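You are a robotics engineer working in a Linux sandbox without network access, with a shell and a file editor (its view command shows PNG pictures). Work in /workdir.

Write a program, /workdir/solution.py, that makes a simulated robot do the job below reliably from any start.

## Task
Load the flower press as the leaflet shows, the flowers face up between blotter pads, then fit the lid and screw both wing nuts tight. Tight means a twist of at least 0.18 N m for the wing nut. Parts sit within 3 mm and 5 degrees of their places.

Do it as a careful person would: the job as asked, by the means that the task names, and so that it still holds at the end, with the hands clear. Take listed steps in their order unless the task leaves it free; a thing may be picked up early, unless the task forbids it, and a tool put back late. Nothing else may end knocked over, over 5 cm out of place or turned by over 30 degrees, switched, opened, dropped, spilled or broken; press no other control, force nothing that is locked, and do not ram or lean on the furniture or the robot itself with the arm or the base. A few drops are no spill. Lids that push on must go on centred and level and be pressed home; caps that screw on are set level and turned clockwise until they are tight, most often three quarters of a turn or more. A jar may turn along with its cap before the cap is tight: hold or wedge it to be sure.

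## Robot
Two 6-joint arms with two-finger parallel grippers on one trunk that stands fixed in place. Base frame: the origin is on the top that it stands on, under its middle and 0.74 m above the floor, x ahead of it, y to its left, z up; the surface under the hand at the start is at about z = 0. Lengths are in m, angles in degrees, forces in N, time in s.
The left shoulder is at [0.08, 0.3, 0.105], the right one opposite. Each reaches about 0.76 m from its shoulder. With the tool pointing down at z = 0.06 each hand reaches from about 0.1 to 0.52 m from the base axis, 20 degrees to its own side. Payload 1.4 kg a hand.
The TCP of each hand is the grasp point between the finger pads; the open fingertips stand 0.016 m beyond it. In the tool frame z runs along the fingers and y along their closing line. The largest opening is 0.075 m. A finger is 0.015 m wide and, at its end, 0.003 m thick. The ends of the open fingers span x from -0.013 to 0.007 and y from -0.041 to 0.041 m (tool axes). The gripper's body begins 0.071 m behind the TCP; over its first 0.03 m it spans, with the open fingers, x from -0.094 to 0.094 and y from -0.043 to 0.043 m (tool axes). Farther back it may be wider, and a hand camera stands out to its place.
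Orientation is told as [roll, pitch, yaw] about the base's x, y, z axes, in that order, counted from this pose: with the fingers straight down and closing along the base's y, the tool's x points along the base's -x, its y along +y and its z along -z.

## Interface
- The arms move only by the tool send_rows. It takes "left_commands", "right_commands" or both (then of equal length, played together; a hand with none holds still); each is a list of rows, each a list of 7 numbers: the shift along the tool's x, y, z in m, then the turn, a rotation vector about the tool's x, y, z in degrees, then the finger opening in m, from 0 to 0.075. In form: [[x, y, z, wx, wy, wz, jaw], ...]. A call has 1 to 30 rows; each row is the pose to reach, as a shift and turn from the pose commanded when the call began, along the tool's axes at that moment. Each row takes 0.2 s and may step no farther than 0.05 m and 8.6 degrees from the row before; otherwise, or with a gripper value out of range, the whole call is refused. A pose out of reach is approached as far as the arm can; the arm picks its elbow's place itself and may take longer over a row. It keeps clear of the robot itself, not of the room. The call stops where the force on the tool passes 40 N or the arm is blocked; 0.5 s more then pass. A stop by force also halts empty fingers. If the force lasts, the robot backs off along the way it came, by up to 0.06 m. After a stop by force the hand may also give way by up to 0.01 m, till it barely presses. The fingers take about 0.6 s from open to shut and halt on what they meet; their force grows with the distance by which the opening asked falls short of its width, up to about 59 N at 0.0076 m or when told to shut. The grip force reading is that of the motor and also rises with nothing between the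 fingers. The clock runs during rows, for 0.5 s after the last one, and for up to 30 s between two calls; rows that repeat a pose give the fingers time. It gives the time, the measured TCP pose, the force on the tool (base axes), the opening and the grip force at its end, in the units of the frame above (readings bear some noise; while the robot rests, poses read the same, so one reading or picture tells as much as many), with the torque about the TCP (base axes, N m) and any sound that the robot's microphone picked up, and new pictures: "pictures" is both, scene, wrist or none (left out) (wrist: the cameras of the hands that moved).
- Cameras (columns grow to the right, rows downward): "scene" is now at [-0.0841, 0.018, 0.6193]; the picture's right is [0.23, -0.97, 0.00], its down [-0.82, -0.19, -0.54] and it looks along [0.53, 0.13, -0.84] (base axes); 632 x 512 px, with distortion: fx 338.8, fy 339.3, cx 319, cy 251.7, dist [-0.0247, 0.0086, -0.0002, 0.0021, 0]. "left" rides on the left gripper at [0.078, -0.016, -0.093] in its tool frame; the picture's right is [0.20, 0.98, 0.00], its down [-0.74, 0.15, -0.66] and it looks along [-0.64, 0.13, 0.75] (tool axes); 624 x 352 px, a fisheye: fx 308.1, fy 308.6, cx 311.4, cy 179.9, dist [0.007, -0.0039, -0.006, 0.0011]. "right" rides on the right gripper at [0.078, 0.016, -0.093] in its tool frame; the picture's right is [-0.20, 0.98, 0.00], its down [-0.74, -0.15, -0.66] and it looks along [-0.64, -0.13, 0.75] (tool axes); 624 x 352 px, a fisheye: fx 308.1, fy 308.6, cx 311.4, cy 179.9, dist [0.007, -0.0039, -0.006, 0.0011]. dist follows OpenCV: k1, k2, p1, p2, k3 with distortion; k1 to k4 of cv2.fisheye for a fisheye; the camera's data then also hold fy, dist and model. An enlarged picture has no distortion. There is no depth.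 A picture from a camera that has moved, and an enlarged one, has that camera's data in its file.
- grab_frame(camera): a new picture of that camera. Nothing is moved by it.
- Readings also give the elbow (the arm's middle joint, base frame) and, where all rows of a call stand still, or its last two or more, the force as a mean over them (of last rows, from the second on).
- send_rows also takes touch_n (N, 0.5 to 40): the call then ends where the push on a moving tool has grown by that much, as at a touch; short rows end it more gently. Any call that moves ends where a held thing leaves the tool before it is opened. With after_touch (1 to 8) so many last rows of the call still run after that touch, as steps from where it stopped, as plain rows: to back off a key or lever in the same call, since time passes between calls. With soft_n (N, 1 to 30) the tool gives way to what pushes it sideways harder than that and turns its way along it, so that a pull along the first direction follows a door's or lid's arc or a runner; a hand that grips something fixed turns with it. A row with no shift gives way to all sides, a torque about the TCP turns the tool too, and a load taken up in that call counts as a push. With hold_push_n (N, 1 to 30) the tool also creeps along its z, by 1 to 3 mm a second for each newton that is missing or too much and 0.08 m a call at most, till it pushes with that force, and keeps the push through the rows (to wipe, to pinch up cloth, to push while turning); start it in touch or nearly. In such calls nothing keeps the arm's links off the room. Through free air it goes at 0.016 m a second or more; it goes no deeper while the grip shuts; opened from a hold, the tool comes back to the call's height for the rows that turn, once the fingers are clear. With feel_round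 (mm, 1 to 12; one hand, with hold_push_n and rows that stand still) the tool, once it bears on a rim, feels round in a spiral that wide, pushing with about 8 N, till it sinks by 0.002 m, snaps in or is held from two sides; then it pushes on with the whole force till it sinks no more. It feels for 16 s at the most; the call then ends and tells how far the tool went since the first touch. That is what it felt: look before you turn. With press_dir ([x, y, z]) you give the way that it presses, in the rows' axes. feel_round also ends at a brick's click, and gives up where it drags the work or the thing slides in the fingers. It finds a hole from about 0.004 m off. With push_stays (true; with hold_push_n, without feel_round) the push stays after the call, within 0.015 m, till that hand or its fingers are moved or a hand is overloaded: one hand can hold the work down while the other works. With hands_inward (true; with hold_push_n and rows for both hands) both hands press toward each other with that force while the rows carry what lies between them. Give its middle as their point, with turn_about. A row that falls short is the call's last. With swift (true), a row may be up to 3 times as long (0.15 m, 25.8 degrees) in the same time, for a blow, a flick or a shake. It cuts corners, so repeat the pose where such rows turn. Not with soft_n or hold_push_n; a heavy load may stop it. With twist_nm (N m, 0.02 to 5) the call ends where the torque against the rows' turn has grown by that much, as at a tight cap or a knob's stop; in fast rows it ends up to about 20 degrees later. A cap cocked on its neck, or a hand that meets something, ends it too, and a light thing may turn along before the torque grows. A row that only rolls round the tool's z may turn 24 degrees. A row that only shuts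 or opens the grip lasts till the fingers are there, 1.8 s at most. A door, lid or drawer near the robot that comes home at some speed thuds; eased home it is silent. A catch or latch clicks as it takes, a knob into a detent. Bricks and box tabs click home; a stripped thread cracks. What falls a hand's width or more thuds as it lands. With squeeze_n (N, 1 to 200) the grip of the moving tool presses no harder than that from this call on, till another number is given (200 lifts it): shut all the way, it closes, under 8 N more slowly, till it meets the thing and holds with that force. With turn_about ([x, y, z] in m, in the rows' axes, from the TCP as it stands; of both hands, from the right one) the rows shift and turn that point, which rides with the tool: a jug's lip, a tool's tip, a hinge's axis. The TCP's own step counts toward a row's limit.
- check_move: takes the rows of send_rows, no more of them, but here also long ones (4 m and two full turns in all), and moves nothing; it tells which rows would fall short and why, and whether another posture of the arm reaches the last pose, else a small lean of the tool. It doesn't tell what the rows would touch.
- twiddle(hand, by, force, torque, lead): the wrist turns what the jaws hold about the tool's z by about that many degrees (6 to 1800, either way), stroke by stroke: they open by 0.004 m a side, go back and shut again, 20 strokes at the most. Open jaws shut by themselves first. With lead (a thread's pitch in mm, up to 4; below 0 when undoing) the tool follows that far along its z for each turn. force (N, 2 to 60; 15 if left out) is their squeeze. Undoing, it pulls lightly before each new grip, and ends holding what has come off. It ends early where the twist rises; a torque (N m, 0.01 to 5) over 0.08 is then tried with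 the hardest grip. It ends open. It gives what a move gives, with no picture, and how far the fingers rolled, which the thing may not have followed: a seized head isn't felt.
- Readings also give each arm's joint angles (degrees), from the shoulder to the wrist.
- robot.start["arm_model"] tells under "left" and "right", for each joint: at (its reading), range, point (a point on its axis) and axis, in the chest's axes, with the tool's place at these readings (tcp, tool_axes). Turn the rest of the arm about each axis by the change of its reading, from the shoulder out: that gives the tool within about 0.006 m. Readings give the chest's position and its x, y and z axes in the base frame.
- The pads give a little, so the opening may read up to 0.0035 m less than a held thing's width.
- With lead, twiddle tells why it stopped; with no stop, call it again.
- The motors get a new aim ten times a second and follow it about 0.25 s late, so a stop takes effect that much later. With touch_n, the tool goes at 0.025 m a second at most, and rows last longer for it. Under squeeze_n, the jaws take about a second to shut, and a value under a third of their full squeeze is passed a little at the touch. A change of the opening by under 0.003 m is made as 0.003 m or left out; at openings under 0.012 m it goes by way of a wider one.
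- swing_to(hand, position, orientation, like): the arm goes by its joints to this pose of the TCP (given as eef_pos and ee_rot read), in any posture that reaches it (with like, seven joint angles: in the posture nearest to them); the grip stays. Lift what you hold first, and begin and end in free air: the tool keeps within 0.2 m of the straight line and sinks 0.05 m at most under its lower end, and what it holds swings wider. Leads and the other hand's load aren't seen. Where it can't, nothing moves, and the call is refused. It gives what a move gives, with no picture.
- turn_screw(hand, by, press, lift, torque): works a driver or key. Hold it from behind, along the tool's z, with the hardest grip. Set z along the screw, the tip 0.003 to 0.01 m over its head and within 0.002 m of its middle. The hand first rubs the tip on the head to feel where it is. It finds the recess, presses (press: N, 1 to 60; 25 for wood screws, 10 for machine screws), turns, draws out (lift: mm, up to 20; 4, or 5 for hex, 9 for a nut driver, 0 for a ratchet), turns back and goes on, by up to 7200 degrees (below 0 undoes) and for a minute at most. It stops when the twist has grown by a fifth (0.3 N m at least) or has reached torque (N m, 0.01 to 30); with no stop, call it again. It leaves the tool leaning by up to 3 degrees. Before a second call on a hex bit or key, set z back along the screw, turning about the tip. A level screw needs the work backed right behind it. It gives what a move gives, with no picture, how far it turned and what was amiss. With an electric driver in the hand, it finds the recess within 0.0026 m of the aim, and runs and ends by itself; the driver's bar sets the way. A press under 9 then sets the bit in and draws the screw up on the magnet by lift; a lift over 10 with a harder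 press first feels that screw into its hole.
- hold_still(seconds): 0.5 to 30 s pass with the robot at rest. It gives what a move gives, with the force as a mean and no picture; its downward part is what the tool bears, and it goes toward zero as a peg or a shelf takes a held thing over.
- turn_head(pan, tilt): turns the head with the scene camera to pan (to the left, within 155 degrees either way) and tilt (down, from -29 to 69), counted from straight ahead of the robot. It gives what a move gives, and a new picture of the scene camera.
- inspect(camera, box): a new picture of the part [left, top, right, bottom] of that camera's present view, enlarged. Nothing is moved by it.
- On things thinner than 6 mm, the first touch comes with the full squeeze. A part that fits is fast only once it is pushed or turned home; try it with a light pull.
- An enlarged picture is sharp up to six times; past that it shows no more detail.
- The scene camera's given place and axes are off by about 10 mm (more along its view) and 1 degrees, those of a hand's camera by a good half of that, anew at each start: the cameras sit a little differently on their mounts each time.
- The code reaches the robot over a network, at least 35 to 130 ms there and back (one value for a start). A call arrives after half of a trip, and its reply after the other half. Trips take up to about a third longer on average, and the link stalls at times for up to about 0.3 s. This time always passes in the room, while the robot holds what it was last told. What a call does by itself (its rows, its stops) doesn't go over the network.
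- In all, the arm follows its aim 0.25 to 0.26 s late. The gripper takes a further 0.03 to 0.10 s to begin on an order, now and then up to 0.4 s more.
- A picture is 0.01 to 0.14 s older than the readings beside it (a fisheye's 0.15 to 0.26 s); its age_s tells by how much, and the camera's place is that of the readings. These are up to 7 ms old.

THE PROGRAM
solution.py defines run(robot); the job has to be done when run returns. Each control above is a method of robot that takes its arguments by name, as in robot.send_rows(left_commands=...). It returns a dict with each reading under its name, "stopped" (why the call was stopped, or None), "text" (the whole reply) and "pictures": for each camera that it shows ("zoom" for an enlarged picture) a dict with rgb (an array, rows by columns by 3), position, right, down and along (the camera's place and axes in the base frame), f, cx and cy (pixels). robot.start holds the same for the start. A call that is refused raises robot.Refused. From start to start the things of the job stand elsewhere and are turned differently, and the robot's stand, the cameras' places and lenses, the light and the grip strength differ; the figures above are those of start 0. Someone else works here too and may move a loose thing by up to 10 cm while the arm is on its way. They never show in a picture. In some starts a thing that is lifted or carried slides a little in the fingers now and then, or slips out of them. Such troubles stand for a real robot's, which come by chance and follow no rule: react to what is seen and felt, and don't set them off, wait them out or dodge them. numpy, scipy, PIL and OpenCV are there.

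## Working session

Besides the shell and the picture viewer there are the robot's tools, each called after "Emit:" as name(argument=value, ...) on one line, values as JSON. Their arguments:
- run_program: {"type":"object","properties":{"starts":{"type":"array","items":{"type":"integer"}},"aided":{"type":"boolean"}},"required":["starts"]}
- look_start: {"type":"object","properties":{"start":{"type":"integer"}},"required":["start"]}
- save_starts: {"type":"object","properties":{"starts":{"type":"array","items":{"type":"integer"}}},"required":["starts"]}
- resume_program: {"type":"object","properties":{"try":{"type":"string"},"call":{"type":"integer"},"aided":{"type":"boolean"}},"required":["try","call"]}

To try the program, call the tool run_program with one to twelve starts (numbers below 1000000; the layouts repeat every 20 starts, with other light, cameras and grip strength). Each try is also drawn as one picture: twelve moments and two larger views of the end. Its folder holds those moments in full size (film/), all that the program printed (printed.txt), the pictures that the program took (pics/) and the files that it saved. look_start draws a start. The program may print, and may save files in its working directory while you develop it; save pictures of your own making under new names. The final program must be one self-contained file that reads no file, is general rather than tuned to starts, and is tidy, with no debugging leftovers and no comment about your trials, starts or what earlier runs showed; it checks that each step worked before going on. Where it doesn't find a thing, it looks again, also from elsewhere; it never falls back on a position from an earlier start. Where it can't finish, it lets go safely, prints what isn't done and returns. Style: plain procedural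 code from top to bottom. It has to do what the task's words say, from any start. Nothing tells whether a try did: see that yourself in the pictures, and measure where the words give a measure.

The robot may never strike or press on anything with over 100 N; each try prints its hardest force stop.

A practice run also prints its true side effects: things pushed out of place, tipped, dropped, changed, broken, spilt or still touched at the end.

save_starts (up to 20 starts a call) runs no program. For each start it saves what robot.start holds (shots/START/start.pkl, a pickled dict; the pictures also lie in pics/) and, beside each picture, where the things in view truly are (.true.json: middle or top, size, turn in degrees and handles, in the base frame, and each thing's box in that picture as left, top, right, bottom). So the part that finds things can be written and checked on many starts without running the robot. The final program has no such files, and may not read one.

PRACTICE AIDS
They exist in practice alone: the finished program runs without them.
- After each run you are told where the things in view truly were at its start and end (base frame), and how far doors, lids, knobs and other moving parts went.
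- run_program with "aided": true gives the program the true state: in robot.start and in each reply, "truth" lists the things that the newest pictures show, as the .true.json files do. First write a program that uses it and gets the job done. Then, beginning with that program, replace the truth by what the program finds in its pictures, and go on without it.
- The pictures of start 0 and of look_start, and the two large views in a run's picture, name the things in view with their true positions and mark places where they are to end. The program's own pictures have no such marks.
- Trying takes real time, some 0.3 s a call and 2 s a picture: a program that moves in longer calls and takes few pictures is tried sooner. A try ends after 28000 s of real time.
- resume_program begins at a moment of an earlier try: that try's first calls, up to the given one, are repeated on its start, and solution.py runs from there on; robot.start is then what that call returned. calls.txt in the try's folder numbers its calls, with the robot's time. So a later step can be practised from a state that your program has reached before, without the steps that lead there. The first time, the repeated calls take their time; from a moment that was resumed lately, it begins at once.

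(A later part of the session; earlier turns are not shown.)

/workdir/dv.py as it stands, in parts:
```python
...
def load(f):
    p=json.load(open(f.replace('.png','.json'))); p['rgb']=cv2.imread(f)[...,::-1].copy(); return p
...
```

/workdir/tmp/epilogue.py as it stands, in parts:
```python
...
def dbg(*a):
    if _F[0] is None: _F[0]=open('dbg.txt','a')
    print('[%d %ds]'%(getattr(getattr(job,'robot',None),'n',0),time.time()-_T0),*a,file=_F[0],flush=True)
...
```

```bash
cd /workdir; cat tmp/fo.py; cat tmp/t13.py; ls runs/035_start28; cat runs/035_start28/printed.txt; head -c 1500 runs/035_start28/calls.txt
```

```text
import pickle,sys,re,glob,numpy as np
def rel(tr,base):
    c,y=np.array(base['centre']),np.radians(base['yaw'])
    if np.sin(y)>0: y+=np.pi
    R=np.array([[np.cos(y),np.sin(y)],[-np.sin(y),np.cos(y)]]); out={}
    for t in tr:
        p=R@(np.array(t['centre'][:2])-c[:2])*1000; z=t['centre'][2]*1000
        if abs(p[1])<15 and abs(p[0])<70 and z>24:
            if 'head' in t['name']: k=int(round(p[0]/48)); out[(round((z-34)/15)*2+1,k)]=(t['name'][:2],p-(48*k,0))
            elif 'pad' in t['name']: out[(round((z-27)/15)*2,0)]=('P',p)
    return out
d='runs/'+sys.argv[1]
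L=pickle.load(open(d+'/log.pkl','rb')); state={}; last=None
for e in L:
    t=e[3].get('truth') if isinstance(e[3],dict) else None
    if not t: continue
    t=t['things'] if isinstance(t,dict) else t
    b=[x for x in t if x['name']=='press base']
    if not b or e[1]!='inspect': continue
    r=rel(t,b[0]); ch=[k for k in r if k not in state or np.abs(r[k][1]-state[k][1]).max()>0.9]
    if ch:
        for k in r: state[k]=r[k]
        print(e[0],'b',(np.array(b[0]['centre'][:2])*1000).astype(int),b[0]['yaw'],' '.join('%s%.0f,%.0f'%(state[k][0],*state[k][1]) for k in sorted(state)))
import pickle,sys,numpy as np
L=pickle.load(open('runs/%s/log.pkl'%sys.argv[1],'rb'))
a,b=int(sys.argv[2]),int(sys.argv[3])
last=None
for i,e in enumerate(L):
    r=e[-1] if isinstance(e,(tuple,list)) else e
    if i==0: print(type(e), [type(x) for x in e] if isinstance(e,(tuple,list)) else list(e.keys()))
    if not a<=i+1<=b: continue
    if isinstance(e,dict): r=e.get('reply',e)
    tr=r.get('truth')
    if not tr: continue
    tr=tr['things'] if isinstance(tr,dict) else tr
    s=' '.join('%s(%d,%d,%d t%s)'%(t['name'].replace('press ','')[:4],*(np.array(t['centre'])*1000),t.get('tilt')) for t in tr if any(k in t['name'] for k in ('head','lid','nut','base','pad')))
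    if s!=last: print(i+1,s[:260])
    last=s
calls.txt
ck_cal.pkl
ck_lid63.pkl
ck_nut_559.pkl
ck_nut_627.pkl
ck_nut_640.pkl
ck_nut_655.pkl
ck_nut_666.pkl
ck_nut_679.pkl
ck_nut_692.pkl
ck_nut_707.pkl
ck_nut_720.pkl
ck_nut_735.pkl
ck_nut_773.pkl
ck_nut_793.pkl
ck_nut_806.pkl
ck_nut_825.pkl
ck_nut_842.pkl
ck_pad21.pkl
ck_pad36.pkl
ck_pad51.pkl
ck_pad6.pkl
ck_pink_409.pkl
ck_purple_261.pkl
ck_yellow_138.pkl
dbg.txt
film
film.png
log.pkl
pics
printed.txt
solution.py
views
The press is loaded and both wing nuts are tight.
1 0.1 s inspect
2 0.4 s inspect
3 0.9 s inspect
4 1.1 s inspect
5 1.6 s inspect
6 1.7 s inspect
7 2.2 s inspect
8 2.4 s inspect
9 2.7 s inspect
10 2.9 s inspect
11 3.3 s inspect
12 3.6 s inspect
13 4.0 s inspect
14 9.4 s send_rows
15 13.5 s send_rows
16 18.6 s send_rows
17 23.4 s send_rows
18 30.6 s send_rows
19 34.1 s send_rows
20 37.3 s send_rows
21 44.9 s send_rows
22 46.5 s send_rows
23 51.5 s send_rows
24 56.5 s send_rows
25 59.5 s send_rows
26 65.2 s send_rows
27 69.2 s send_rows
28 74.6 s send_rows
29 79.7 s send_rows
30 86.7 s send_rows
31 93.8 s send_rows
32 97.8 s send_rows
33 104.3 s send_rows
34 108.2 s send_rows
35 112.2 s send_rows
36 118.2 s send_rows
37 123.9 s send_rows
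38 130.4 s send_rows
39 130.6 s inspect
40 131.1 s inspect
41 131.3 s inspect
42 131.4 s inspect
43 131.6 s inspect
44 131.8 s inspect
45 138.6 s send_rows
46 139.6 s send_rows
47 139.7 s inspect
48 144.1 s send_rows
49 144.2 s inspect
50 148.7 s send_rows
51 151.2 s send_rows
52 157.2 s send_rows
53 157.3 s inspect
54 160.6 s send_rows
55 162.0 s send_rows
56 163.4 s send_rows
57 165.6 s send_rows
58 165.8 s inspect
59 169.7 s send_rows
60 170.9 s send_rows
61 172.9 s send_rows
62 176.1 s send_rows
63 176.2 s inspect
64 178.7 s send_rows
65 178.8 s inspect
66 179.0 s inspect
67 183.6 s send_rows
68 183.8 s inspect
69 188.5 s send_rows
70 190.7 s send_rows
71 195.8 s send_rows
72 195.9 s inspect
73 199.6 s send_rows
74 201.4 s send_rows
75 202.8 s send_rows
76 204.1 s send_rows
77 205.9 s send
```

```bash
cd /workdir; cat > tmp/w1.py <<'E'
import pickle,sys,numpy as np
L=pickle.load(open('runs/%s/log.pkl'%sys.argv[1],'rb'))
a,b=int(sys.argv[2]),int(sys.argv[3])
for n,name,kw,r in L:
    if not a<=n<=b: continue
    if name=='send_rows':
        arm='left' if 'left_commands' in kw else 'right'
        rows=kw[arm+'_commands']
        print(n,'%.1f'%r['time'],arm[0],len(rows),'jaw %.3f'%rows[-1][6],kw.get('squeeze_n',''),'w %.1f f %.1f'%(r[arm+'_width']*1000,r[arm+'_grasp_force']),np.round(r[arm+'_eef_pos'],3),r.get('sound') or '')
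    else:
        tr=r.get('truth') or []
        tr=tr['things'] if isinstance(tr,dict) else tr
        print(n,name,[ (t['name'],t.get('size')) for t in tr if 'head' in t['name']][:3] if len(sys.argv)>4 else '')
E
python3 - <<'E'
import pickle
L=pickle.load(open('/workdir/runs/035_start28/log.pkl','rb'))
n,name,kw,r=L[67]
print(r.keys()); print(r['truth'])
E
python3 tmp/w1.py 035_start28 68 138
```

```text
dict_keys(['stopped', '2.51 times; it has an f, cx and cy of its own', 'truth'])
[{'name': 'press base', 'centre': [0.327, 0.12, 0.052], 'size': [0.21, 0.08, 0.088], 'yaw': -90.0, 'tilt': 0, 'foot_top_z': [0.008, 0.096]}, {'name': 'blotter pad', 'centre': [0.191, 0.36, 0.019], 'size': [0.2, 0.056, 0.006], 'yaw': -90.0, 'tilt': 0, 'foot_top_z': [0.016, 0.022]}, {'name': 'yellow chrysanthemum head', 'centre': [0.257, -0.024, 0.013], 'size': [0.038, 0.038, 0.009], 'yaw': -18.0, 'tilt': 0, 'foot_top_z': [0.008, 0.017]}, {'name': 'yellow chrysanthemum head', 'centre': [0.491, -0.204, 0.009], 'size': [0.038, 0.038, 0.009], 'yaw': -90.0, 'tilt': 21, 'foot_top_z': [-0.001, 0.02]}, {'name': 'yellow chrysanthemum head', 'centre': [0.407, -0.121, 0.013], 'size': [0.038, 0.038, 0.009], 'yaw': -86.0, 'tilt': 0, 'foot_top_z': [0.008, 0.017]}, {'name': 'blotter pad', 'centre': [0.275, 0.36, 0.019], 'size': [0.2, 0.056, 0.006], 'yaw': -90.0, 'tilt': 0, 'foot_top_z': [0.016, 0.022]}, {'name': 'purple aster head', 'centre': [0.478, -0.141, 0.013], 'size': [0.038, 0.038, 0.009], 'yaw': -85.0, 'tilt': 0, 'foot_top_z': [0.008, 0.017]}, {'name': 'purple aster head', 'centre': [0.317, -0.045, 0.013], 'size': [0.038, 0.038, 0.009], 'yaw': 8.0, 'tilt': 0, 'foot_top_z': [0.008, 0.017]}, {'name': 'purple aster head', 'centre': [0.403, -0.241, 0.009], 'size': [0.038, 0.038, 0.009], 'yaw': 8.0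, 'tilt': 19, 'foot_top_z': [-0.002, 0.02]}, {'name': 'blotter pad', 'centre': [0.359, 0.36, 0.019], 'size': [0.2, 0.056, 0.006], 'yaw': -90.0, 'tilt': 0, 'foot_top_z': [0.016, 0.022]}, {'name': 'pink daisy head', 'centre': [0.375, -0.183, 0.013], 'size': [0.038, 0.038, 0.009], 'yaw': -76.0, 'tilt': 0, 'foot_top_z': [0.008, 0.017]}, {'name': 'pink daisy head', 'centre': [0.322, -0.117, 0.013], 'size': [0.038, 0.038, 0.009], 'yaw': 149.0, 'tilt': 0, 'foot_top_z': [0.008, 0.017]}, {'name': 'pink daisy head', 'centre': [0.402, -0.049, 0.013], 'size': [0.038, 0.038, 0.009], 'yaw': -164.0, 'tilt': 0, 'foot_top_z': [0.008, 0.017]}, {'name': 'blotter pad', 'centre': [0.327, 0.12, 0.027], 'size': [0.2, 0.056, 0.006], 'yaw': -90.0, 'tilt': 0, 'foot_top_z': [0.024, 0.03]}, {'name': 'press lid', 'centre': [0.439, 0.12, 0.014], 'size': [0.21, 0.058, 0.012], 'yaw': -90.0, 'tilt': 0, 'foot_top_z': [0.008, 0.02]}, {'name': 'wing nut', 'centre': [0.217, 0.17, 0.017], 'size': [0.034, 0.015, 0.018], 'yaw': -110.0, 'tilt': 0, 'foot_top_z': [0.008, 0.026]}]
68 inspect 
69 188.5 l 18 jaw 0.054  w 55.6 f 0.1 [ 0.258 -0.025  0.031] 
70 190.7 l 2 jaw 0.000 3 w 31.8 f 6.0 [ 0.258 -0.025  0.031] 
71 195.8 l 22 jaw 0.000  w 31.5 f 3.9 [0.33  0.171 0.069] 
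72 inspect 
73 199.6 l 14 jaw 0.000  w 31.5 f 3.2 [0.328 0.169 0.052] 
74 201.4 l 6 jaw 0.000  w 31.5 f 3.5 [0.328 0.168 0.053] 
75 202.8 l 4 jaw 0.000  w 31.5 f 3.3 [0.33  0.169 0.053] 
76 204.1 l 2 jaw 0.050  w 50.4 f 0.1 [0.33  0.169 0.053] 
77 205.9 l 6 jaw 0.050  w 50.4 f 0.1 [0.33  0.168 0.073] 
78 208.9 l 12 jaw 0.075  w 74.9 f 0.0 [0.309 0.195 0.132] 
79 inspect 
80 inspect 
81 216.9 l 27 jaw 0.075  w 74.9 f 0.2 [0.158 0.502 0.129] 
82 221.6 r 20 jaw 0.054  w 53.9 f 0.1 [ 0.408 -0.126  0.06 ] 
83 inspect 
84 226.3 r 17 jaw 0.054  w 53.9 f 0.0 [ 0.407 -0.124  0.026] 
85 228.6 r 2 jaw 0.000 3 w 31.8 f 3.1 [ 0.407 -0.124  0.026] 
86 235.5 r 30 jaw 0.000  w 29.7 f 5.0 [0.226 0.033 0.128] 
87 239.3 r 16 jaw 0.000  w 29.7 f 3.8 [0.242 0.109 0.051] 
88 inspect 
89 243.3 r 15 jaw 0.000  w 29.7 f 5.0 [0.238 0.11  0.033] 
90 244.5 r 2 jaw 0.050  w 49.7 f 0.0 [0.238 0.11  0.033] 
91 246.3 r 6 jaw 0.050  w 49.7 f 0.0 [0.238 0.11  0.053] 
92 inspect 
93 253.4 r 30 jaw 0.050  w 49.7 f 0.0 [ 0.35  -0.394  0.184] 
94 254.4 r 2 jaw 0.050  w 49.7 f 0.0 [ 0.351 -0.393  0.184] 
95 260.7 l 28 jaw 0.054  w 53.9 f 0.0 [0.237 0.115 0.058] 
96 inspect 
97 265.8 l 19 jaw 0.054  w 53.9 f 0.0 [0.232 0.116 0.028] 
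98 268.2 l 2 jaw 0.000 3 w 31.8 f 3.2 [0.233 0.116 0.029] 
99 272.6 l 19 jaw 0.000  w 31.8 f 2.7 [0.332 0.073 0.071] 
100 inspect 
101 276.9 l 16 jaw 0.000  w 31.8 f 3.8 [0.328 0.072 0.053] 
102 278.3 l 4 jaw 0.000  w 31.8 f 2.9 [0.329 0.072 0.053] 
103 279.5 l 2 jaw 0.050  w 49.7 f 0.0 [0.329 0.072 0.053] 
104 281.3 l 6 jaw 0.050  w 49.7 f 0.1 [0.329 0.071 0.071] 
105 284.7 l 14 jaw 0.075  w 74.9 f 0.0 [0.31  0.196 0.129] 
106 inspect 
107 inspect 
108 293.6 l 27 jaw 0.075  w 74.9 f 0.1 [0.158 0.5   0.129] 
109 298.5 r 21 jaw 0.054  w 53.6 f 0.0 [ 0.486 -0.205  0.058] 
110 inspect 
111 303.2 r 18 jaw 0.054  w 53.6 f 0.1 [ 0.492 -0.208  0.062] 
112 inspect 
113 308.0 r 19 jaw 0.054  w 53.6 f 0.1 [ 0.49  -0.206  0.025] 
114 310.2 r 2 jaw 0.000 3 w 31.5 f 2.9 [ 0.49  -0.206  0.025] 
115 317.2 r 30 jaw 0.000  w 31.5 f 2.6 [0.244 0.087 0.064] 
116 319.0 r 6 jaw 0.000  w 31.5 f 3.5 [0.24  0.09  0.059] 
117 inspect 
118 323.1 r 16 jaw 0.000  w 31.5 f 3.6 [0.237 0.093 0.04 ] 
119 324.7 r 5 jaw 0.000  w 31.5 f 3.4 [0.237 0.093 0.04 ] 
120 326.3 r 5 jaw 0.000  w 31.5 f 3.3 [0.237 0.093 0.038] 
121 327.6 r 2 jaw 0.050  w 50.4 f 0.1 [0.237 0.093 0.038] 
122 329.4 r 6 jaw 0.050  w 50.4 f 0.1 [0.237 0.091 0.054] 
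123 inspect 
124 334.6 r 21 jaw 0.050  w 50.4 f 0.0 [ 0.351 -0.394  0.184] 
125 340.5 l 26 jaw 0.054  w 52.8 f 0.1 [0.237 0.099 0.058] 
126 inspect 
127 345.3 l 18 jaw 0.054  w 52.8 f 0.1 [0.234 0.098 0.03 ] 
128 347.5 l 2 jaw 0.000 3 w 31.1 f 4.3 [0.234 0.097 0.03 ] 
129 351.8 l 18 jaw 0.000  w 30.8 f 3.2 [0.329 0.121 0.071] 
130 inspect 
131 355.4 l 13 jaw 0.000  w 30.8 f 3.1 [0.329 0.123 0.054] 
132 356.8 l 4 jaw 0.000  w 30.8 f 3.5 [0.328 0.125 0.052] 
133 358.6 l 6 jaw 0.000  w 30.8 f 3.3 [0.329 0.125 0.053] 
134 360.2 l 5 jaw 0.000  w 30.8 f 3.3 [0.328 0.123 0.053] 
135 361.4 l 2 jaw 0.050  w 50.0 f 0.1 [0.328 0.123 0.053] 
136 363.2 l 6 jaw 0.050  w 50.0 f 0.1 [0.329 0.123 0.071] 
137 366.5 l 13 jaw 0.075  w 74.9 f 0.0 [0.309 0.194 0.13 ] 
138 inspect 
```

```bash
cd /workdir; cat > tmp/w2.py <<'E'
import pickle,sys,numpy as np,glob,re
def holds(d):
    L=pickle.load(open(d+'/log.pkl','rb')); out=[]; cur={}
    for i,(n,name,kw,r) in enumerate(L):
        if name!='send_rows': continue
        arm='left' if 'left_commands' in kw else 'right'
        rows=kw[arm+'_commands']
        if kw.get('squeeze_n') in (1,2,3,4,5) and rows[-1][6]==0 and arm not in cur:
            prev=[e for e in L[:i] if e[1]=='send_rows'][-1]
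            cur[arm]=dict(n=n,arm=arm,w=[],f=[],dt=r['time']-prev[3]['time'],w0=prev[3][arm+'_width']*1000); out.append(cur[arm])
        if arm in cur:
            if rows[-1][6]>0: del cur[arm]
            else: cur[arm]['w'].append(r[arm+'_width']*1000); cur[arm]['f'].append(r[arm+'_grasp_force'])
    return out
if __name__=='__main__':
  for d in sys.argv[1:]:
    print('==',d)
    txt=open('runs/'+d+'/dbg.txt').read()
    fl=[(int(a),b) for a,b in re.findall(r'\[(\d+) \d+s\] flower (\w+)',txt)]
    for h in holds('runs/'+d):
        c=[b for a,b in fl if a<h['n']][-1]
        w=np.array(h['w'])
        print(h['n'],c,h['arm'][0],'%.1f dt %.1f'%(h['w0'],h['dt']),' '.join('%.1f(%.0f)'%x for x in zip(h['w'],h['f'])), '<<<' if w[w>5].size and w[w>5].min()<29.3 else '')
E
python3 tmp/w2.py 035_start28 035_start21 035_start22 035_start32 | grep -E "==|pink|purple"
```

```text
== 035_start28
164 purple l 55.6 dt 2.4 30.8(4) 30.8(4) 30.8(4) 30.8(4) 30.8(4) 
181 purple r 53.6 dt 2.2 32.2(2) 32.2(2) 32.2(3) 
193 purple l 52.8 dt 2.0 32.2(10) 30.8(4) 30.8(4) 
204 purple l 52.8 dt 2.2 30.8(4) 30.8(4) 30.8(3) 
219 purple r 54.2 dt 2.2 31.8(3) 9.1(0) 0.0(41) 0.0(42) 0.0(42) <<<
237 purple r 53.9 dt 2.0 32.5(3) 32.5(2) 32.5(2) 
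252 purple l 53.6 dt 2.1 32.2(2) 32.2(2) 32.2(3) 32.2(3) 32.2(3) 
301 pink r 53.6 dt 2.0 32.5(4) 16.1(0) 0.0(34) 0.0(34) 0.0(34) 0.0(34) <<<
323 pink r 53.9 dt 2.0 32.5(3) 29.4(6) 29.4(6) 
334 pink l 53.9 dt 2.0 33.6(2) 30.4(4) 30.4(4) 
347 pink r 54.2 dt 2.2 31.8(3) 31.8(3) 31.8(3) 
360 pink l 53.9 dt 2.2 32.5(9) 25.9(7) 25.9(7) 25.9(7) 25.9(7) <<<
388 pink r 53.9 dt 2.3 31.5(10) 30.4(4) 30.4(5) 
400 pink l 53.9 dt 2.2 31.8(4) 31.8(3) 31.8(3) 31.8(3) 31.8(3) 
== 035_start21
160 purple l 55.0 dt 2.2 31.4(5) 31.1(4) 31.1(3) 
174 purple l 54.0 dt 2.0 32.8(3) 32.8(3) 32.8(3) 
190 purple r 54.5 dt 2.4 29.8(4) 29.7(4) 29.7(4) 
202 purple l 52.6 dt 2.2 30.9(4) 30.9(3) 30.9(4) 30.9(4) 
235 pink r 53.8 dt 2.2 31.4(2) 31.4(2) 31.4(3) 31.4(3) 
248 pink l 53.1 dt 2.0 31.9(3) 31.8(2) 31.8(2) 
261 pink r 54.5 dt 2.4 30.7(3) 30.7(4) 30.7(4) 30.7(4) 
275 pink l 52.8 dt 2.0 32.1(5) 29.3(6) 29.3(5) 29.3(5) 29.3(5) 29.3(5) 29.3(5) 29.3(5) 29.3(6) 29.3(5) 29.3(5) 29.3(6) 29.3(5) 29.3(6) 29.3(5) 
302 pink r 53.6 dt 2.4 30.0(9) 25.2(7) 25.2(7) <<<
316 pink l 54.2 dt 2.2 31.6(2) 31.6(2) 31.6(2) 31.6(2) 
== 035_start22
162 purple l 53.3 dt 2.2 32.0(3) 32.0(3) 32.0(3) 32.0(3) 
175 purple l 52.9 dt 2.0 31.7(1) 31.7(3) 31.7(3) 
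189 purple r 54.0 dt 3.3 27.7(16) 27.0(7) 27.0(7) 27.0(7) <<<
201 purple l 54.0 dt 2.2 32.0(3) 32.0(4) 32.0(3) 32.0(3) 
237 pink l 55.1 dt 2.4 31.0(4) 31.0(4) 31.0(4) 31.0(4) 31.0(4) 31.0(4) 
255 pink r 54.0 dt 2.0 32.4(1) 27.7(7) 27.7(6) 27.7(7) <<<
268 pink r 53.6 dt 2.2 31.7(4) 31.7(4) 31.7(4) 
280 pink l 54.4 dt 2.2 31.0(7) 30.6(5) 30.6(5) 
295 pink l 53.6 dt 2.2 32.4(3) 32.4(4) 32.4(3) 32.4(3) 
== 035_start32
193 purple l 54.9 dt 2.7 33.6(2) 32.9(3) 32.9(3) 32.9(2) 
209 purple r 53.6 dt 2.2 31.1(3) 31.5(3) 31.5(3) 
222 purple l 52.8 dt 2.2 31.8(3) 31.8(3) 31.8(3) 
236 purple r 54.2 dt 2.2 32.2(3) 32.2(3) 32.2(2) 
249 purple l 53.6 dt 2.7 29.0(13) 26.2(7) 26.2(6) 26.2(6) 26.2(7) 26.2(6) <<<
264 purple l 53.9 dt 2.3 30.1(3) 30.1(4) 30.1(4) 
275 purple l 53.9 dt 2.2 32.9(3) 32.5(2) 32.5(2) 
305 pink l 53.2 dt 2.2 31.1(3) 31.1(4) 31.1(4) 31.1(4) 31.1(4) 31.1(4) 31.1(5) 
321 pink l 53.9 dt 2.2 31.8(2) 31.8(3) 31.8(2) 31.8(3) 
333 pink l 53.6 dt 2.2 31.5(3) 31.5(3) 31.5(3) 
349 pink r 54.2 dt 2.2 31.8(3) 31.8(4) 31.8(3) 31.8(3) 
362 pink l 52.8 dt 2.2 31.1(4) 31.1(4) 31.1(4) 31.1(4) 31.1(5) 
```

```bash
cd /workdir; ls runs | grep -E "^03[0-3]"; for r in 030 031 032 033; do d=$(ls -d runs/${r}_* | head -1); echo "=== $d"; wc -l $d/solution.py; if [ $(wc -l < $d/solution.py) -lt 200 ]; then cat $d/solution.py | cut -c1-200 | head -70; fi; done
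```

```text
030_start6
030_start7
031_start10
031_start13
031_start14
031_start15
031_start3
031_start8
032_start10
032_start15
033_start0
033_start10
033_start14
033_start15
033_start7
033_start8
=== runs/030_start6
29 runs/030_start6/solution.py
import sys; sys.path.insert(0,'/workdir')
from devrun import *
def main(R):
    core.get_ready(R)
    rng=np.random.default_rng(0); data=[]
    r=job.robot.grab_frame(camera='left'); dbg('grab keys',[k for k in r][:8])
    r=job.robot.check_move(left_commands=[[0.]*6+[0.075]]); dbg('check keys',[k for k in r][:8])
    for k,(colour,sq) in enumerate((('yellow',1),('purple',3),('pink',5))):
        try:
            survey(scene_view)
            f=min((t for t in job.things if t.kind==colour and not failures_at(t.p)),key=lambda t:apart(t.p,(0.27,0.0)))
            g=[flower_grip(arm,f,pose(p=f.p-FLOWER_MIDDLE)) for arm in job.arms]
            arm=min(filter(None,g),key=lambda g:g.cost).arm; a=arm.name
            park(job.right if arm is job.left else job.left)
            fit,grip=look_at_flower(arm,f); approach(arm,grip,0.0014,0.014)
            dbg('FLOWER',colour,f.p,sq,a)
            for rep in range(30):
                t0=job.robot.last['time']; seq=[]
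                rows=[[0,0,1e-4,0,0,0,0.0],[0,0,0,0,0,0,0.0]]
                r=job.robot.send_rows(**{a+'_commands':rows},squeeze_n=sq); seq.append(r)
                time.sleep(rng.uniform(0,0.6))
                for j in range(4): seq.append(job.robot.hold_still(seconds=0.5))
                seq=[(round(r['time']-t0,2),r[a+'_width'],r[a+'_grasp_force']) for r in seq]
                data.append((sq,seq)); dbg(seq)
                set_jaw(arm,0.054)
            back_off(arm); park(arm)
        except (Mishap,Trouble) as e: dbg('FAIL',e); [back_off(x) for x in job.arms]
    pickle.dump(data,open('pinch.pkl','wb'))
def run(robot): guarded(robot,main)
=== runs/031_start10
26 runs/031_start10/solution.py
import sys; sys.path.insert(0,'/workdir')
from devrun import *
def main(R):
    core.get_ready(R)
    data=[]; shift=int(R.start['left_joint angles'][3]*10)%3
    for k,colour in enumerate(LAYERS):
        sq=(2.5,3,3.5)[(k+shift)%3]
        try:
            survey(scene_view)
            f=min((t for t in job.things if t.kind==colour and not failures_at(t.p)),key=lambda t:apart(t.p,(0.27,0.0)))
            g=[flower_grip(arm,f,pose(p=f.p-FLOWER_MIDDLE)) for arm in job.arms]
            arm=min(filter(None,g),key=lambda g:g.cost).arm; a=arm.name
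            park(job.right if arm is job.left else job.left)
            fit,grip=look_at_flower(arm,f); approach(arm,grip,0.0014,0.014)
            dbg('FLOWER',colour,f.p,sq,a)
            for rep in range(60):
                t0=job.robot.last['time']; seq=[]
                seq.append(job.robot.send_rows(**{a+'_commands':[[0.]*7]},squeeze_n=sq))
                seq.append(job.robot.send_rows(**{a+'_commands':[[0,0,1e-4,0,0,0,0.0]]*3+[[0.]*7]},squeeze_n=1))
                seq=[(round(r['time']-t0,2),r[a+'_width'],r[a+'_grasp_force']) for r in seq]
                data.append((sq,colour,seq))
                take_reading(arm,job.robot.send_rows(**{a+'_commands':[[0.]*6+[0.054]]}))
            back_off(arm); park(arm)
        except (Mishap,Trouble) as e: dbg('FAIL',e); [back_off(x) for x in job.arms]
    pickle.dump(data,open('pinch.pkl','wb'))
def run(robot): guarded(robot,main)
=== runs/032_start10
28 runs/032_start10/solution.py
import sys; sys.path.insert(0,'/workdir')
from devrun import *
PROT=[(0.0335,200),(0.032,200),(0.033,9)]
def main(R):
    core.get_ready(R)
    data=[]; rng=np.random.default_rng(1); survey(scene_view)
    F=sorted((t for t in job.things if t.kind!='nut'),key=lambda t:apart(t.p,(0.3,-0.08)))[:6]
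    for k,f in enumerate(F):
        jaw,sq=PROT[k%len(PROT)]
        try:
            g=[flower_grip(arm,f,pose(p=f.p-FLOWER_MIDDLE)) for arm in job.arms]
            arm=min(filter(None,g),key=lambda g:g.cost).arm; a=arm.name
            park(job.right if arm is job.left else job.left)
            fit,grip=look_at_flower(arm,f); approach(arm,grip,0.0014,0.014)
            dbg('FLOWER',f.kind,f.p,jaw,sq,a,'tilt %.0f'%(tilt(fit.T)/DEG)); out=[]
            for rep in range(22):
                t0=job.robot.last['time']; seq=[]
                seq.append(job.robot.send_rows(**{a+'_commands':[[0.]*6+[jaw]]*2},squeeze_n=sq))
                seq.append(job.robot.send_rows(**{a+'_commands':[[0,0,-0.002,0,0,0,jaw]]*4+[[0.]*6+[jaw]]*2}))
                if seq[-1]['stopped']: seq.append(job.robot.send_rows(**{a+'_commands':[[0.]*6+[jaw]]*4}))
                out.append([(round(r['time']-t0,2),r[a+'_width'],r[a+'_grasp_force'],bool(r['stopped'])) for r in seq])
                take_reading(arm,job.robot.send_rows(**{a+'_commands':[[0.]*6+[0.054]]}))
            data.append((f.kind,f.p,jaw,sq,out)); arm.in_step=False; arm.command=read_pose(arm.reply,a)
            back_off(arm)
        except (Mishap,Trouble) as e: dbg('FAIL',e); [back_off(x) for x in job.arms]
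    for arm in job.arms: park(arm)
    pickle.dump(data,open('pinch.pkl','wb'))
def run(robot): guarded(robot,main)
=== runs/033_start0
28 runs/033_start0/solution.py
import sys; sys.path.insert(0,'/workdir')
from devrun import *
PROT=[2.5,3]
def main(R):
    core.get_ready(R)
    data=[]; survey(scene_view)
    F=sorted((t for t in job.things if t.kind!='nut'),key=lambda t:apart(t.p,(0.3,-0.08)))[:6]
    for k,f in enumerate(F):
        sq=PROT[k%len(PROT)]; jaw=0.0
        try:
            g=[flower_grip(arm,f,pose(p=f.p-FLOWER_MIDDLE)) for arm in job.arms]
            arm=min(filter(None,g),key=lambda g:g.cost).arm; a=arm.name
            park(job.right if arm is job.left else job.left)
            fit,grip=look_at_flower(arm,f); approach(arm,grip,0.0014,0.014)
            dbg('FLOWER',f.kind,f.p,jaw,sq,a,'tilt %.0f'%(tilt(fit.T)/DEG)); out=[]
            for rep in range(26):
                t0=job.robot.last['time']; seq=[]
                seq.append(job.robot.send_rows(**{a+'_commands':[[0.]*6+[jaw]]*10},squeeze_n=sq))
                time.sleep(0.5)
                seq.append(job.robot.send_rows(**{a+'_commands':[[0,0,-0.001,0,0,0,jaw]]*2+[[0.]*6+[jaw]]}))
                out.append([(round(r['time']-t0,2),r[a+'_width'],r[a+'_grasp_force'],bool(r['stopped'])) for r in seq])
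                take_reading(arm,job.robot.send_rows(**{a+'_commands':[[0.]*6+[0.054]]}))
            data.append((f.kind,f.p,jaw,sq,out)); arm.in_step=False; arm.command=read_pose(arm.reply,a)
            back_off(arm)
        except (Mishap,Trouble) as e: dbg('FAIL',e); [back_off(x) for x in job.arms]
    for arm in job.arms: park(arm)
    pickle.dump(data,open('pinch.pkl','wb'))
def run(robot): guarded(robot,main)
```

```bash
cd /workdir; python3 - <<'E'
import pickle,glob,numpy as np
for d in sorted(glob.glob('runs/033_*')):
    try: D=pickle.load(open(d+'/pinch.pkl','rb'))
    except Exception as e: print(d,e); continue
    print('==',d)
    for kind,p,jaw,sq,out in D:
        print(kind,sq,' '.join('%.0f'%(o[0][1]*1000)+('' if abs(o[0][1]-o[1][1])<0.0007 else '>%.0f'%(o[1][1]*1000)) for o in out), 'dt %.1f-%.1f'%(min(o[0][0] for o in out),max(o[0][0] for o in out)))
E
```

```text
runs/033_start0 [Errno 2] No such file or directory: 'runs/033_start0/pinch.pkl'
== runs/033_start10
yellow 2.5 31 32 31 30 32 31 32 32 31 32 29 31 32 32 31 32 29 31 32 32 31 28 28 29 29 29 dt 3.7-4.5
purple 3 32 32 31 32 32 32 32 32 32 32 31 30 30 31 32 32 29 30 25>26 26 26 27 26 28 26 25 dt 3.7-4.3
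pink 2.5 34 31 29 30 30 30 30 33 25 26 26 26 26 26 27 27 26 28 27 26 26 26 26 26 26 26 dt 3.6-4.3
purple 3 32 31 31 29 29 32 32 31 29 32 32 31 29 29 29 29 29 29 29 29 27 29 29 29 30 29 dt 3.7-4.3
yellow 2.5 31 32 33 30 32 32 33 32 32 31 32 32 31 29 33 29 33 29 30 31 33 32 31 33 30 31 dt 3.7-4.0
yellow 3 31 32 32 32 31 32 32 31 30 30 30 31 30 30 30 30 32 31 30 33 31 30 32 31 30 30 dt 3.6-4.0
== runs/033_start14
purple 2.5 33 34 32 32 33 32 32 33 29 32 30 32 32 32 33 32 33 29 33 30 33 30 33 32 32 33 dt 3.6-4.1
yellow 3 32 32 32 32 32 32 32 32 30 30 30 32 32 30 30 30 32 32 30 30 30 30 30 31 32 32 dt 3.6-4.3
purple 2.5 32 32 34 32 32 34 32 32 33 32 32 33 33 32 33 29 30 31 32 32 32 30 31 32 30 33 dt 3.6-4.0
pink 3 34 32 32 32 32 32 32 32 32 32 32 32 32 32 34 32 32 32 32 32 32 32 31 32 32 32 dt 3.6-4.0
pink 2.5 31 32 32 32 32 33 30 32 32 30 32 33 27 31 29 29 29 29 29 29 29 29 29 29 29 29 dt 3.8-4.3
pink 3 32 32 32 32 32 32 32 31 32 32 32 32 34 32 32 32 32 32 32 32 32 28 29 29 29 29 dt 3.6-4.4
== runs/033_start15
purple 2.5 32 32 32 32 31 32 29 29 31 29 28 25>24 25 25 26 27 24 26 26 26 26 26 26 26 26 26 dt 3.7-4.5
purple 3 32 32 32 30 31 30 30 32 30 32 31 30 30 30 32 32 30 30 32 30 30 30 30 32 32 30 dt 3.6-4.3
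pink 2.5 32 32 32 29 32 32 32 32 32 31 32 32 29 30 29 30 30 30 31 30 29 30 29 30 30 26>24 dt 3.6-4.3
pink 2.5 30 30 32 30 32 31 29 30 30 32 31 32 32 28 29 30 30 30 29 29 29 30 29 29 30 30 dt 3.7-4.5
yellow 3 32 32 32 32 32 31 32 31 32 31 32 32 32 32 32 32 30 32 32 32 32 32 32 32 32 32 dt 3.6-4.0
== runs/033_start7
purple 2.5 32 32 32 32 32 32 32 32 32 33 32 30 29 29 30 30 29 29 29 30 29 31 31 30 26 26 dt 3.6-4.6
pink 3 32 32 32 32 32 32 32 32 32 32 32 32 32 29 32 32 32 30 32 31 29 30 30 27 29 27 dt 3.7-4.5
pink 2.5 31 32 32 32 32 28 27 29 31 27 31 29 28 28 29 27 27 29 29 30 29 29 29 28 30 29 dt 3.7-4.5
yellow 2.5 33 32 32 32 32 32 32 32 32 29 32 32 33 32 32 30 33 30 33 30 30 33 32 29 30 30 dt 3.7-4.4
yellow 3 32 32 29 29 30 32 31 30 20>0 1 0 0 0 0 0 0 0 0 0 0 0 0 1 0 0 0 dt 3.7-5.8
== runs/033_start8
purple 2.5 32 31 30 32 32 32 32 31 30 32 32 32 32 31 32 32 32 31 32 32 32 32 31 32 31 30 dt 3.6-4.0
yellow 2.5 29 31 30 31 32 31 29 29 30 31 32 29 29 32 29 32 29 32 31 29 29 32 29 32 29 32 dt 3.7-4.3
pink 3 32 32 31 32 31 31 32 30 30 31 30 32 31 31 32 31 30 30 32 31 30 32 31 30 32 31 dt 3.8-4.1
yellow 2.5 32 30 32 30 31 32 31 30 30 32 30 31 32 31 32 31 32 30 30 30 32 31 32 30 31 30 dt 3.6-4.1
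pink 3 32 32 31 32 32 32 30 31 32 32 31 31 32 32 32 32 30 32 30 32 30 30 32 30 31 31 dt 3.6-4.1
```

```bash
cd /workdir; python3 - <<'E'
import pickle,glob,numpy as np
for d in sorted(glob.glob('runs/032_*')):
    try: D=pickle.load(open(d+'/pinch.pkl','rb'))
    except Exception as e: print(d,e); continue
    print('==',d)
    for kind,p,jaw,sq,out in D:
        print(kind,jaw,sq,' '.join('%.0f(%.0f)'%(o[0][1]*1000,o[0][2])+('' if abs(o[0][1]-o[1][1])<0.0007 else '>%.0f'%(o[1][1]*1000)) for o in out), 'dt %.1f-%.1f'%(min(o[0][0] for o in out),max(o[0][0] for o in out)))
E
python3 - <<'E'
import pickle
L=pickle.load(open('/workdir/runs/035_start28/log.pkl','rb'))
for i in (359,360): print({k:v for k,v in L[i][3].items() if k!='truth'})
E
```

```text
== runs/032_start10
yellow 0.0335 200 32(3) 32(3) 34(2) 32(3) 33(2) 34(2) 33(2) 32(3) 33(2) 33(0) 34(0) 34(1) 34(0) 34(0) 34(0) 34(0) 34(0) 34(0) 34(0) 34(0) 34(0) 34(0) dt 1.0-5.7
purple 0.032 200 32(3) 32(3) 31(5) 31(4) 31(5) 32(2) 32(0) 32(0) 32(1) 32(1) 32(0) 32(0) 32(0) 32(0) 32(0) 32(0) 32(0) 32(0) 32(0) 32(0) 32(0) 32(0) dt 1.0-5.8
pink 0.033 9 31(4) 32(4) 32(4) 33(2) 33(2) 33(3) 32(3) 32(4) 33(3) 33(4) 33(2) 33(2) 33(2) 32(4) 32(3) 32(3) 33(3) 33(2) 33(3) 32(4) 33(2) 32(3) dt 2.1-2.5
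purple 0.0335 200 33(2) 34(3) 34(2) 32(3) 34(2) 33(3) 32(2) 34(1) 33(2) 34(2) 31(5)>34 34(2) 32(3) 34(2) 33(2) 33(2) 34(3) 32(3) 34(2) 33(2) 33(3) 33(2) dt 0.9-1.6
pink 0.032 200 32(3) 31(4) 32(3) 32(4) 32(3) 31(4) 31(4) 32(3) 32(2) 32(1) 32(0) 32(0) 32(0) 32(0) 32(0) 32(0) 32(0) 32(0) 32(0) 32(0) 32(0) 32(0) dt 1.0-1.2
yellow 0.033 9 33(3) 33(3) 32(3) 33(2) 31(3) 32(2) 31(3) 33(0) 32(1) 32(0) 32(1) 33(1) 32(1) 32(0) 32(1) 33(0) 33(1) 35(0) 35(0) 35(0) 35(0) 33(1) dt 1.9-2.8
== runs/032_start15
purple 0.0335 200 32(3) 34(3) 32(3) 32(4) 33(2) 32(3) 34(2) 32(3) 33(2) 32(3) 34(2) 33(2) 32(3) 33(1) 32(2) 34(1) 32(2) 32(2) 32(2) 32(2) 32(2) 33(2) dt 1.0-1.5
purple 0.032 200 30(4) 30(5) 31(4) 30(5)>32 32(3) 30(4) 30(5) 30(4)>32 31(3) 30(4)>32 31(4) 30(6)>32 32(0) 32(1) 32(1) 32(0) 32(0) 32(0) 32(0) 32(0) 32(0) 32(0) dt 0.9-5.8
pink 0.033 9 33(2) 33(2) 33(2) 32(4) 32(2) 32(2) 32(2) 32(4) 32(3) 33(2) 32(3) 32(3) 32(3) 33(2) 32(3) 32(2) 32(4) 32(4) 31(3) 31(7)>33 32(1) 32(1) dt 2.1-2.8
yellow 0.0335 200 32(3) 32(2) 34(2) 32(3) 32(2) 32(2) 32(3) 34(2) 32(3) 34(2) 33(2) 32(3) 32(2) 34(2) 32(3) 34(2) 32(3) 32(2) 32(3) 34(2) 32(3) 34(2) dt 1.0-1.3
yellow 0.032 200 31(4) 31(5) 30(5) 30(6) 30(6)>31 30(6)>32 32(4) 30(7) 30(5) 32(3) 31(5) 32(2) 33(0)>32 32(1) 32(0) 32(0) 33(0) 32(0) 32(1) 32(1) 32(0) 32(0) dt 0.9-5.8
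{'stopped': None, 'time': 921.9, 'left_eef_pos': [0.307, -0.0561, 0.03], 'left_ee_rot': [0.3, -0.4, -10.0], 'left_contact_force': [-1.9, 3.2, 0.1], 'left_mean force': [-3.39, 3.33, -0.91], 'left_wrist_torque': [0.04, -0.03, 0.01], 'left_width': 0.0325, 'left_grasp_force': 9.0, 'left_joint angles': [51.6, 47.1, 0.0, 60.0, 72.9, 90.5, 41.6], 'left_elbow': [0.1929, 0.1331, 0.285], 'right_eef_pos': [0.3515, -0.395, 0.1859], 'right_ee_rot': [-1.0, -12.0, -14.5], 'right_contact_force': [-1.5, 1.3, -3.4], 'right_mean force': [-2.4, 0.69, -3.09], 'right_wrist_torque': [-0.09, -0.05, -0.01], 'right_width': 0.05, 'right_grasp_force': 0.0, 'right_joint angles': [-17.4, 7.7, 0.0, 81.5, 78.7, 90.4, -2.8], 'right_elbow': [0.113, -0.3172, 0.3672], "left joints allow a turn about the tool's z of": [160.0, -70.0], 'chest position': [0.0001, -0.0001, 0.105], 'chest axes': [[1.0, 0.0, 0.0], [0.0, 1.0, 0.0], [0.0, 0.0, 1.0]], 'head pan, tilt': [13.8, 46.1]}
{'stopped': None, 'time': 928.6, 'left_eef_pos': [0.3324, 0.0764, 0.1009], 'left_ee_rot': [-0.5, 0.6, -89.8], 'left_contact_force': [-2.0, 1.8, -1.6], 'left_wrist_torque': [-0.02, -0.03, 0.02], 'left_width': 0.0259, 'left_grasp_force': 7.3, 'left_joint angles': [44.5, 25.3, 0.0, 79.2, 76.3, 90.1, -45.3], 'left_elbow': [0.1551, 0.2068, 0.3439], 'right_eef_pos': [0.3519, -0.3949, 0.186], 'right_ee_rot': [-1.0, -12.1, -14.5], 'right_contact_force': [-2.0, -0.3, -2.3], 'right_wrist_torque': [-0.08, 0.01, -0.02], 'right_width': 0.05, 'right_grasp_force': 0.1, 'right_joint angles': [-17.4, 7.7, 0.0, 81.4, 78.8, 90.4, -2.8], 'right_elbow': [0.113, -0.3172, 0.3672], "left joints allow a turn about the tool's z of": [70.0, -170.0], 'chest position': [0.0001, -0.0001, 0.105], 'chest axes': [[1.0, 0.0, 0.0], [0.0, 1.0, 0.0], [0.0, 0.0, 1.0]], 'head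 pan, tilt': [13.8, 46.1]}
```

```bash
cd /workdir; head -5 runs/030_start6/dbg.txt | cut -c1-250; grep -A22 FLOWER runs/030_start6/dbg.txt | cut -c1-150 | sed -n '1,12p;24,46p'; tail -1 runs/033_start10/dbg.txt; grep FLOWER runs/033_start10/dbg.txt | cut -c1-60; cat devrun.py | head -60
```

```text
[40 119s] grab keys ['stopped', 'text', 'taken', 'pictures']
[41 119s] !! call 41 check_move None [('every row is in reach', '')]
[41 119s] check keys ['stopped', 'text', 'every row is in reach', 'pictures']
[44 125s] see yellow 0.98 0.92 False True [ 6.96  1.41 -0.55] [ 300.96 -126.59    7.95] tilt 4
[45 127s]    glide [0.16 2.6  3.44 6.56 0.71 1.  ] [-0.47  0.   -1.18 -0.07  0.13  0.04]
[45 127s] FLOWER yellow [ 0.3005 -0.1266  0.0125] 1 right
[50 134s] [(2.2, 0.035, 1.4), (3.6, 0.035, 0.8), (4.6, 0.035, 1.0), (5.7, 0.035, 1.2), (6.8, 0.035, 0.7)]
[56 142s] [(2.2, 0.0353, 0.4), (3.4, 0.0353, 0.0), (4.5, 0.0353, 0.7), (5.5, 0.0353, 0.7), (6.6, 0.0353, 0.5)]
[62 149s] [(2.2, 0.0353, 0.5), (3.3, 0.0353, 1.0), (4.3, 0.0353, 0.5), (5.4, 0.0353, 0.6), (6.4, 0.0353, 0.5)]
[68 158s] [(2.9, 0.0325, 2.2), (3.9, 0.0325, 1.7), (5.0, 0.0325, 1.4), (6.0, 0.0325, 2.0), (7.1, 0.0325, 2.2)]
[74 168s] [(2.1, 0.035, 0.2), (3.7, 0.035, 1.2), (4.7, 0.035, 1.0), (5.8, 0.035, 0.8), (6.8, 0.035, 0.2)]
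[80 177s] [(2.2, 0.035, 0.5), (3.8, 0.035, 0.4), (4.8, 0.035, 0.9), (5.9, 0.035, 0.0), (6.9, 0.035, 0.7)]
[86 186s] [(2.2, 0.0353, 0.4), (3.6, 0.0353, 0.7), (4.6, 0.035, 0.4), (5.7, 0.0353, 0.4), (6.8, 0.035, 0.6)]
[92 196s] [(2.6, 0.0325, 2.3), (4.1, 0.0325, 2.1), (5.2, 0.0325, 2.3), (6.2, 0.0325, 2.2), (7.3, 0.0325, 2.5)]
[98 205s] [(2.1, 0.0367, 0.5), (3.5, 0.0318, 2.9), (4.6, 0.0318, 2.9), (5.6, 0.0318, 2.5), (6.7, 0.0318, 2.6)]
[104 216s] [(2.1, 0.035, 1.0), (3.7, 0.035, 0.5), (4.8, 0.035, 0.9), (5.8, 0.035, 0.3), (6.9, 0.0353, 0.9)]
[110 224s] [(2.7, 0.0329, 2.4), (4.3, 0.0325, 2.1), (5.3, 0.0325, 2.2), (6.4, 0.0325, 2.8), (7.4, 0.0325, 2.3)]
--
[233 403s] FLOWER purple [ 0.2791 -0.0573  0.0125] 3 left
[238 411s] [(2.2, 0.0318, 3.1), (3.7, 0.0318, 2.8), (4.7, 0.0318, 2.5), (5.8, 0.0318, 2.8), (6.8, 0.0318, 2.7)]
[244 420s] [(2.2, 0.0318, 3.1), (3.5, 0.0318, 3.3), (4.5, 0.0318, 3.8), (5.6, 0.0318, 3.2), (6.6, 0.0318, 3.8)]
[250 428s] [(2.1, 0.0315, 3.1), (3.3, 0.0315, 3.6), (4.3, 0.0315, 3.5), (5.4, 0.0315, 3.5), (6.5, 0.0315, 3.6)]
[256 436s] [(2.2, 0.0315, 3.7), (3.7, 0.0315, 3.6), (4.7, 0.0315, 3.5), (5.8, 0.0315, 3.4), (6.8, 0.0315, 3.3)]
[262 444s] [(2.2, 0.0322, 2.7), (3.6, 0.0322, 2.9), (4.6, 0.0322, 2.3), (5.7, 0.0322, 2.7), (6.7, 0.0322, 2.8)]
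[268 455s] [(2.4, 0.0329, 1.6), (3.6, 0.0329, 2.2), (4.7, 0.0329, 2.3), (5.7, 0.0329, 2.6), (6.8, 0.0329, 1.8)]
[274 466s] [(2.1, 0.0325, 2.2), (3.5, 0.0325, 2.8), (4.5, 0.0325, 2.8), (5.6, 0.0325, 2.4), (6.7, 0.0325, 2.9)]
[280 477s] [(2.2, 0.0315, 4.6), (3.7, 0.0315, 4.1), (4.8, 0.0315, 4.4), (5.8, 0.0315, 4.0), (6.9, 0.0315, 4.3)]
[286 486s] [(2.1, 0.0318, 4.6), (3.7, 0.0315, 4.3), (4.8, 0.0315, 3.3), (5.9, 0.0315, 3.7), (6.9, 0.0315, 3.9)]
[292 494s] [(2.2, 0.0322, 2.7), (3.4, 0.0322, 2.3), (4.5, 0.0322, 2.8), (5.5, 0.0322, 2.6), (6.6, 0.0322, 3.2)]
[298 502s] [(2.2, 0.0322, 2.3), (3.6, 0.0322, 3.4), (4.8, 0.0322, 2.5), (5.9, 0.0322, 3.2), (7.0, 0.0322, 3.4)]
[304 510s] [(2.2, 0.0318, 3.1), (3.4, 0.0318, 2.9), (4.5, 0.0318, 3.1), (5.5, 0.0318, 3.6), (6.6, 0.0318, 3.6)]
[310 522s] [(2.8, 0.0315, 11.3), (4.2, 0.0315, 4.3), (5.3, 0.0315, 4.2), (6.4, 0.0315, 3.9), (7.4, 0.0315, 4.2)]
[316 534s] [(2.1, 0.0322, 2.7), (3.4, 0.0322, 3.2), (4.5, 0.0322, 2.9), (5.6, 0.0322, 3.3), (6.6, 0.0322, 3.6)]
[322 544s] [(2.0, 0.0339, 1.7), (3.2, 0.0308, 4.5), (4.3, 0.0308, 4.9), (5.4, 0.0308, 4.0), (6.4, 0.0308, 5.6)]
[328 553s] [(2.1, 0.0318, 4.4), (3.7, 0.0318, 3.6), (4.8, 0.0318, 3.6), (5.8, 0.0318, 4.1), (6.9, 0.0318, 3.9)]
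[334 561s] [(2.1, 0.0318, 4.7), (3.3, 0.0315, 2.7), (4.4, 0.0315, 3.4), (5.4, 0.0318, 4.0), (6.5, 0.0318, 3.5)]
[340 570s] [(2.1, 0.0318, 4.2), (3.5, 0.0315, 3.7), (4.6, 0.0315, 4.2), (5.7, 0.0315, 3.7), (6.7, 0.0315, 3.6)]
[346 577s] [(2.1, 0.0318, 4.2), (3.2, 0.0315, 3.6), (4.3, 0.0315, 4.2), (5.4, 0.0315, 4.2), (6.4, 0.0315, 4.1)]
[352 585s] [(2.2, 0.0315, 3.9), (3.7, 0.0315, 3.4), (4.8, 0.0315, 3.5), (5.8, 0.0315, 3.5), (6.9, 0.0315, 3.6)]
[358 598s] [(2.2, 0.0315, 4.0), (3.7, 0.0315, 3.4), (4.8, 0.0315, 3.7), (5.8, 0.0315, 3.6), (7.1, 0.0315, 3.7)]
[552 1339s] end cpu 25.805984265
[47 126s] FLOWER yellow [ 0.3293 -0.1188  0.0125] 0.0 2.5 ri
[133 329s] FLOWER purple [ 0.3584 -0.0232  0.0125] 0.0 3 lef
[217 510s] FLOWER pink [ 0.2236 -0.0491  0.0125] 0.0 2.5 lef
[301 763s] FLOWER purple [ 0.2168 -0.1235  0.0125] 0.0 3 lef
[386 984s] FLOWER yellow [ 0.3257 -0.216   0.0125] 0.0 2.5 r
[471 1178s] FLOWER yellow [0.1912 0.0108 0.0125] 0.0 3 left 
"""dev wrapper: records calls, allows checkpoints."""
import sys; sys.path.insert(0,'/workdir')
from dv import *
import os, traceback
class Rec:
    def __init__(s,robot):
        s.r=robot; s.start=robot.start; s.Refused=robot.Refused; s.n=0; s.log=[]; s.last=robot.start; s.truth=robot.start.get('truth')
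    def __getattr__(s,name):
        f=getattr(s.r,name)
        def g(**kw):
            r=f(**kw); s.n+=1; s.last=r
            if r.get('truth'): s.truth=r['truth']
            s.log.append((s.n,name,kw,{k:v for k,v in r.items() if k not in('pictures','text')}))
            odd=[k for k in r if not any(k.startswith(p) for p in('left_','right_','chest','head','time','text','stopped','pictures','truth')) and 'joints allow' not in k and 'stops so far' not in k]
            if r.get('stopped') or (odd and name!='inspect' and name!='grab_frame'): dbg('!! call',s.n,name,r.get('stopped'),[(k,r[k]) for k in odd])
            return r
        return g
F=[None]; T0=time.time()
def dbg(*a):
    if F[0] is None: F[0]=open('dbg.txt','a')
    print('[%d %ds]'%(getattr(getattr(job,'robot',None),'n',0),time.time()-T0),*a,file=F[0],flush=True)
core.dbg=dbg
def state(): return {k:v for k,v in vars(job).items() if k!='robot'}
def checkpoint(name):
    pickle.dump((job.robot.n,state()),open('ck_%s.pkl'%name,'wb')); dbg('CHECKPOINT',name)
def restore(robot,path):
    n,st=pickle.load(open(path,'rb')); vars(job).update(st); job.robot=robot; robot.n=n
    for a in job.arms: a.primed=getattr(a,'primed',False)
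NV=[0]
def keep(tag,view,**kw):
    os.makedirs('views',exist_ok=True); NV[0]+=1
    d={k:v for k,v in vars(view).items() if k in('lens','T')}; d['rgb']=(view.rgb-4).astype(np.uint8); d['clear']=view.clear>0.5
    d['tint']=(float(np.log(view.rgb[0,0,0]/view.rgb[0,0,1])-view.red[0,0]),float(np.log(view.rgb[0,0,1]/view.rgb[0,0,2])-view.yellow[0,0]))
    pickle.dump((d,kw),open('views/%04d_%03d_%s.pkl'%(job.robot.n,NV[0],tag),'wb'))
def getview(f):
    d,kw=pickle.load(open(f,'rb')); v=make_view(dict(d['lens'],rgb=d['rgb']),d['T'],d['tint']); v.clear=d['clear'].astype(np.float32); return v,kw
def guarded(robot,fn):
    R=Rec(robot)
    try: fn(R)
    except Exception: dbg(traceback.format_exc()); print(traceback.format_exc()[-300:])
    pickle.dump(R.log,open('log.pkl','wb')); pickle.dump(LAGS,open('lags.pkl','wb')); dbg('end cpu',time.process_time())
def spy(name,fn):
    f=getattr(core,name)
    def g(*a,**k):
        r=f(*a,**k); fn(r,*a,**k); return r
    setattr(core,name,g)
core.keep=keep
def mm(g): return (np.asarray(g)*np.r_[[1000]*3,[1/DEG]*3][:len(g)]).round(2)
core.mm=mm
LAGS=[]
_ll=core.learn_lag
def ll(arm,motor,direction,rate):
    LAGS.append((arm.name,rate,arm.motor.copy(),np.array(direction,float),lag_along(arm,direction)+motor-arm.motor,motor-arm.motor)); _ll(arm,motor,direction,rate)
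core.learn_lag=ll
```

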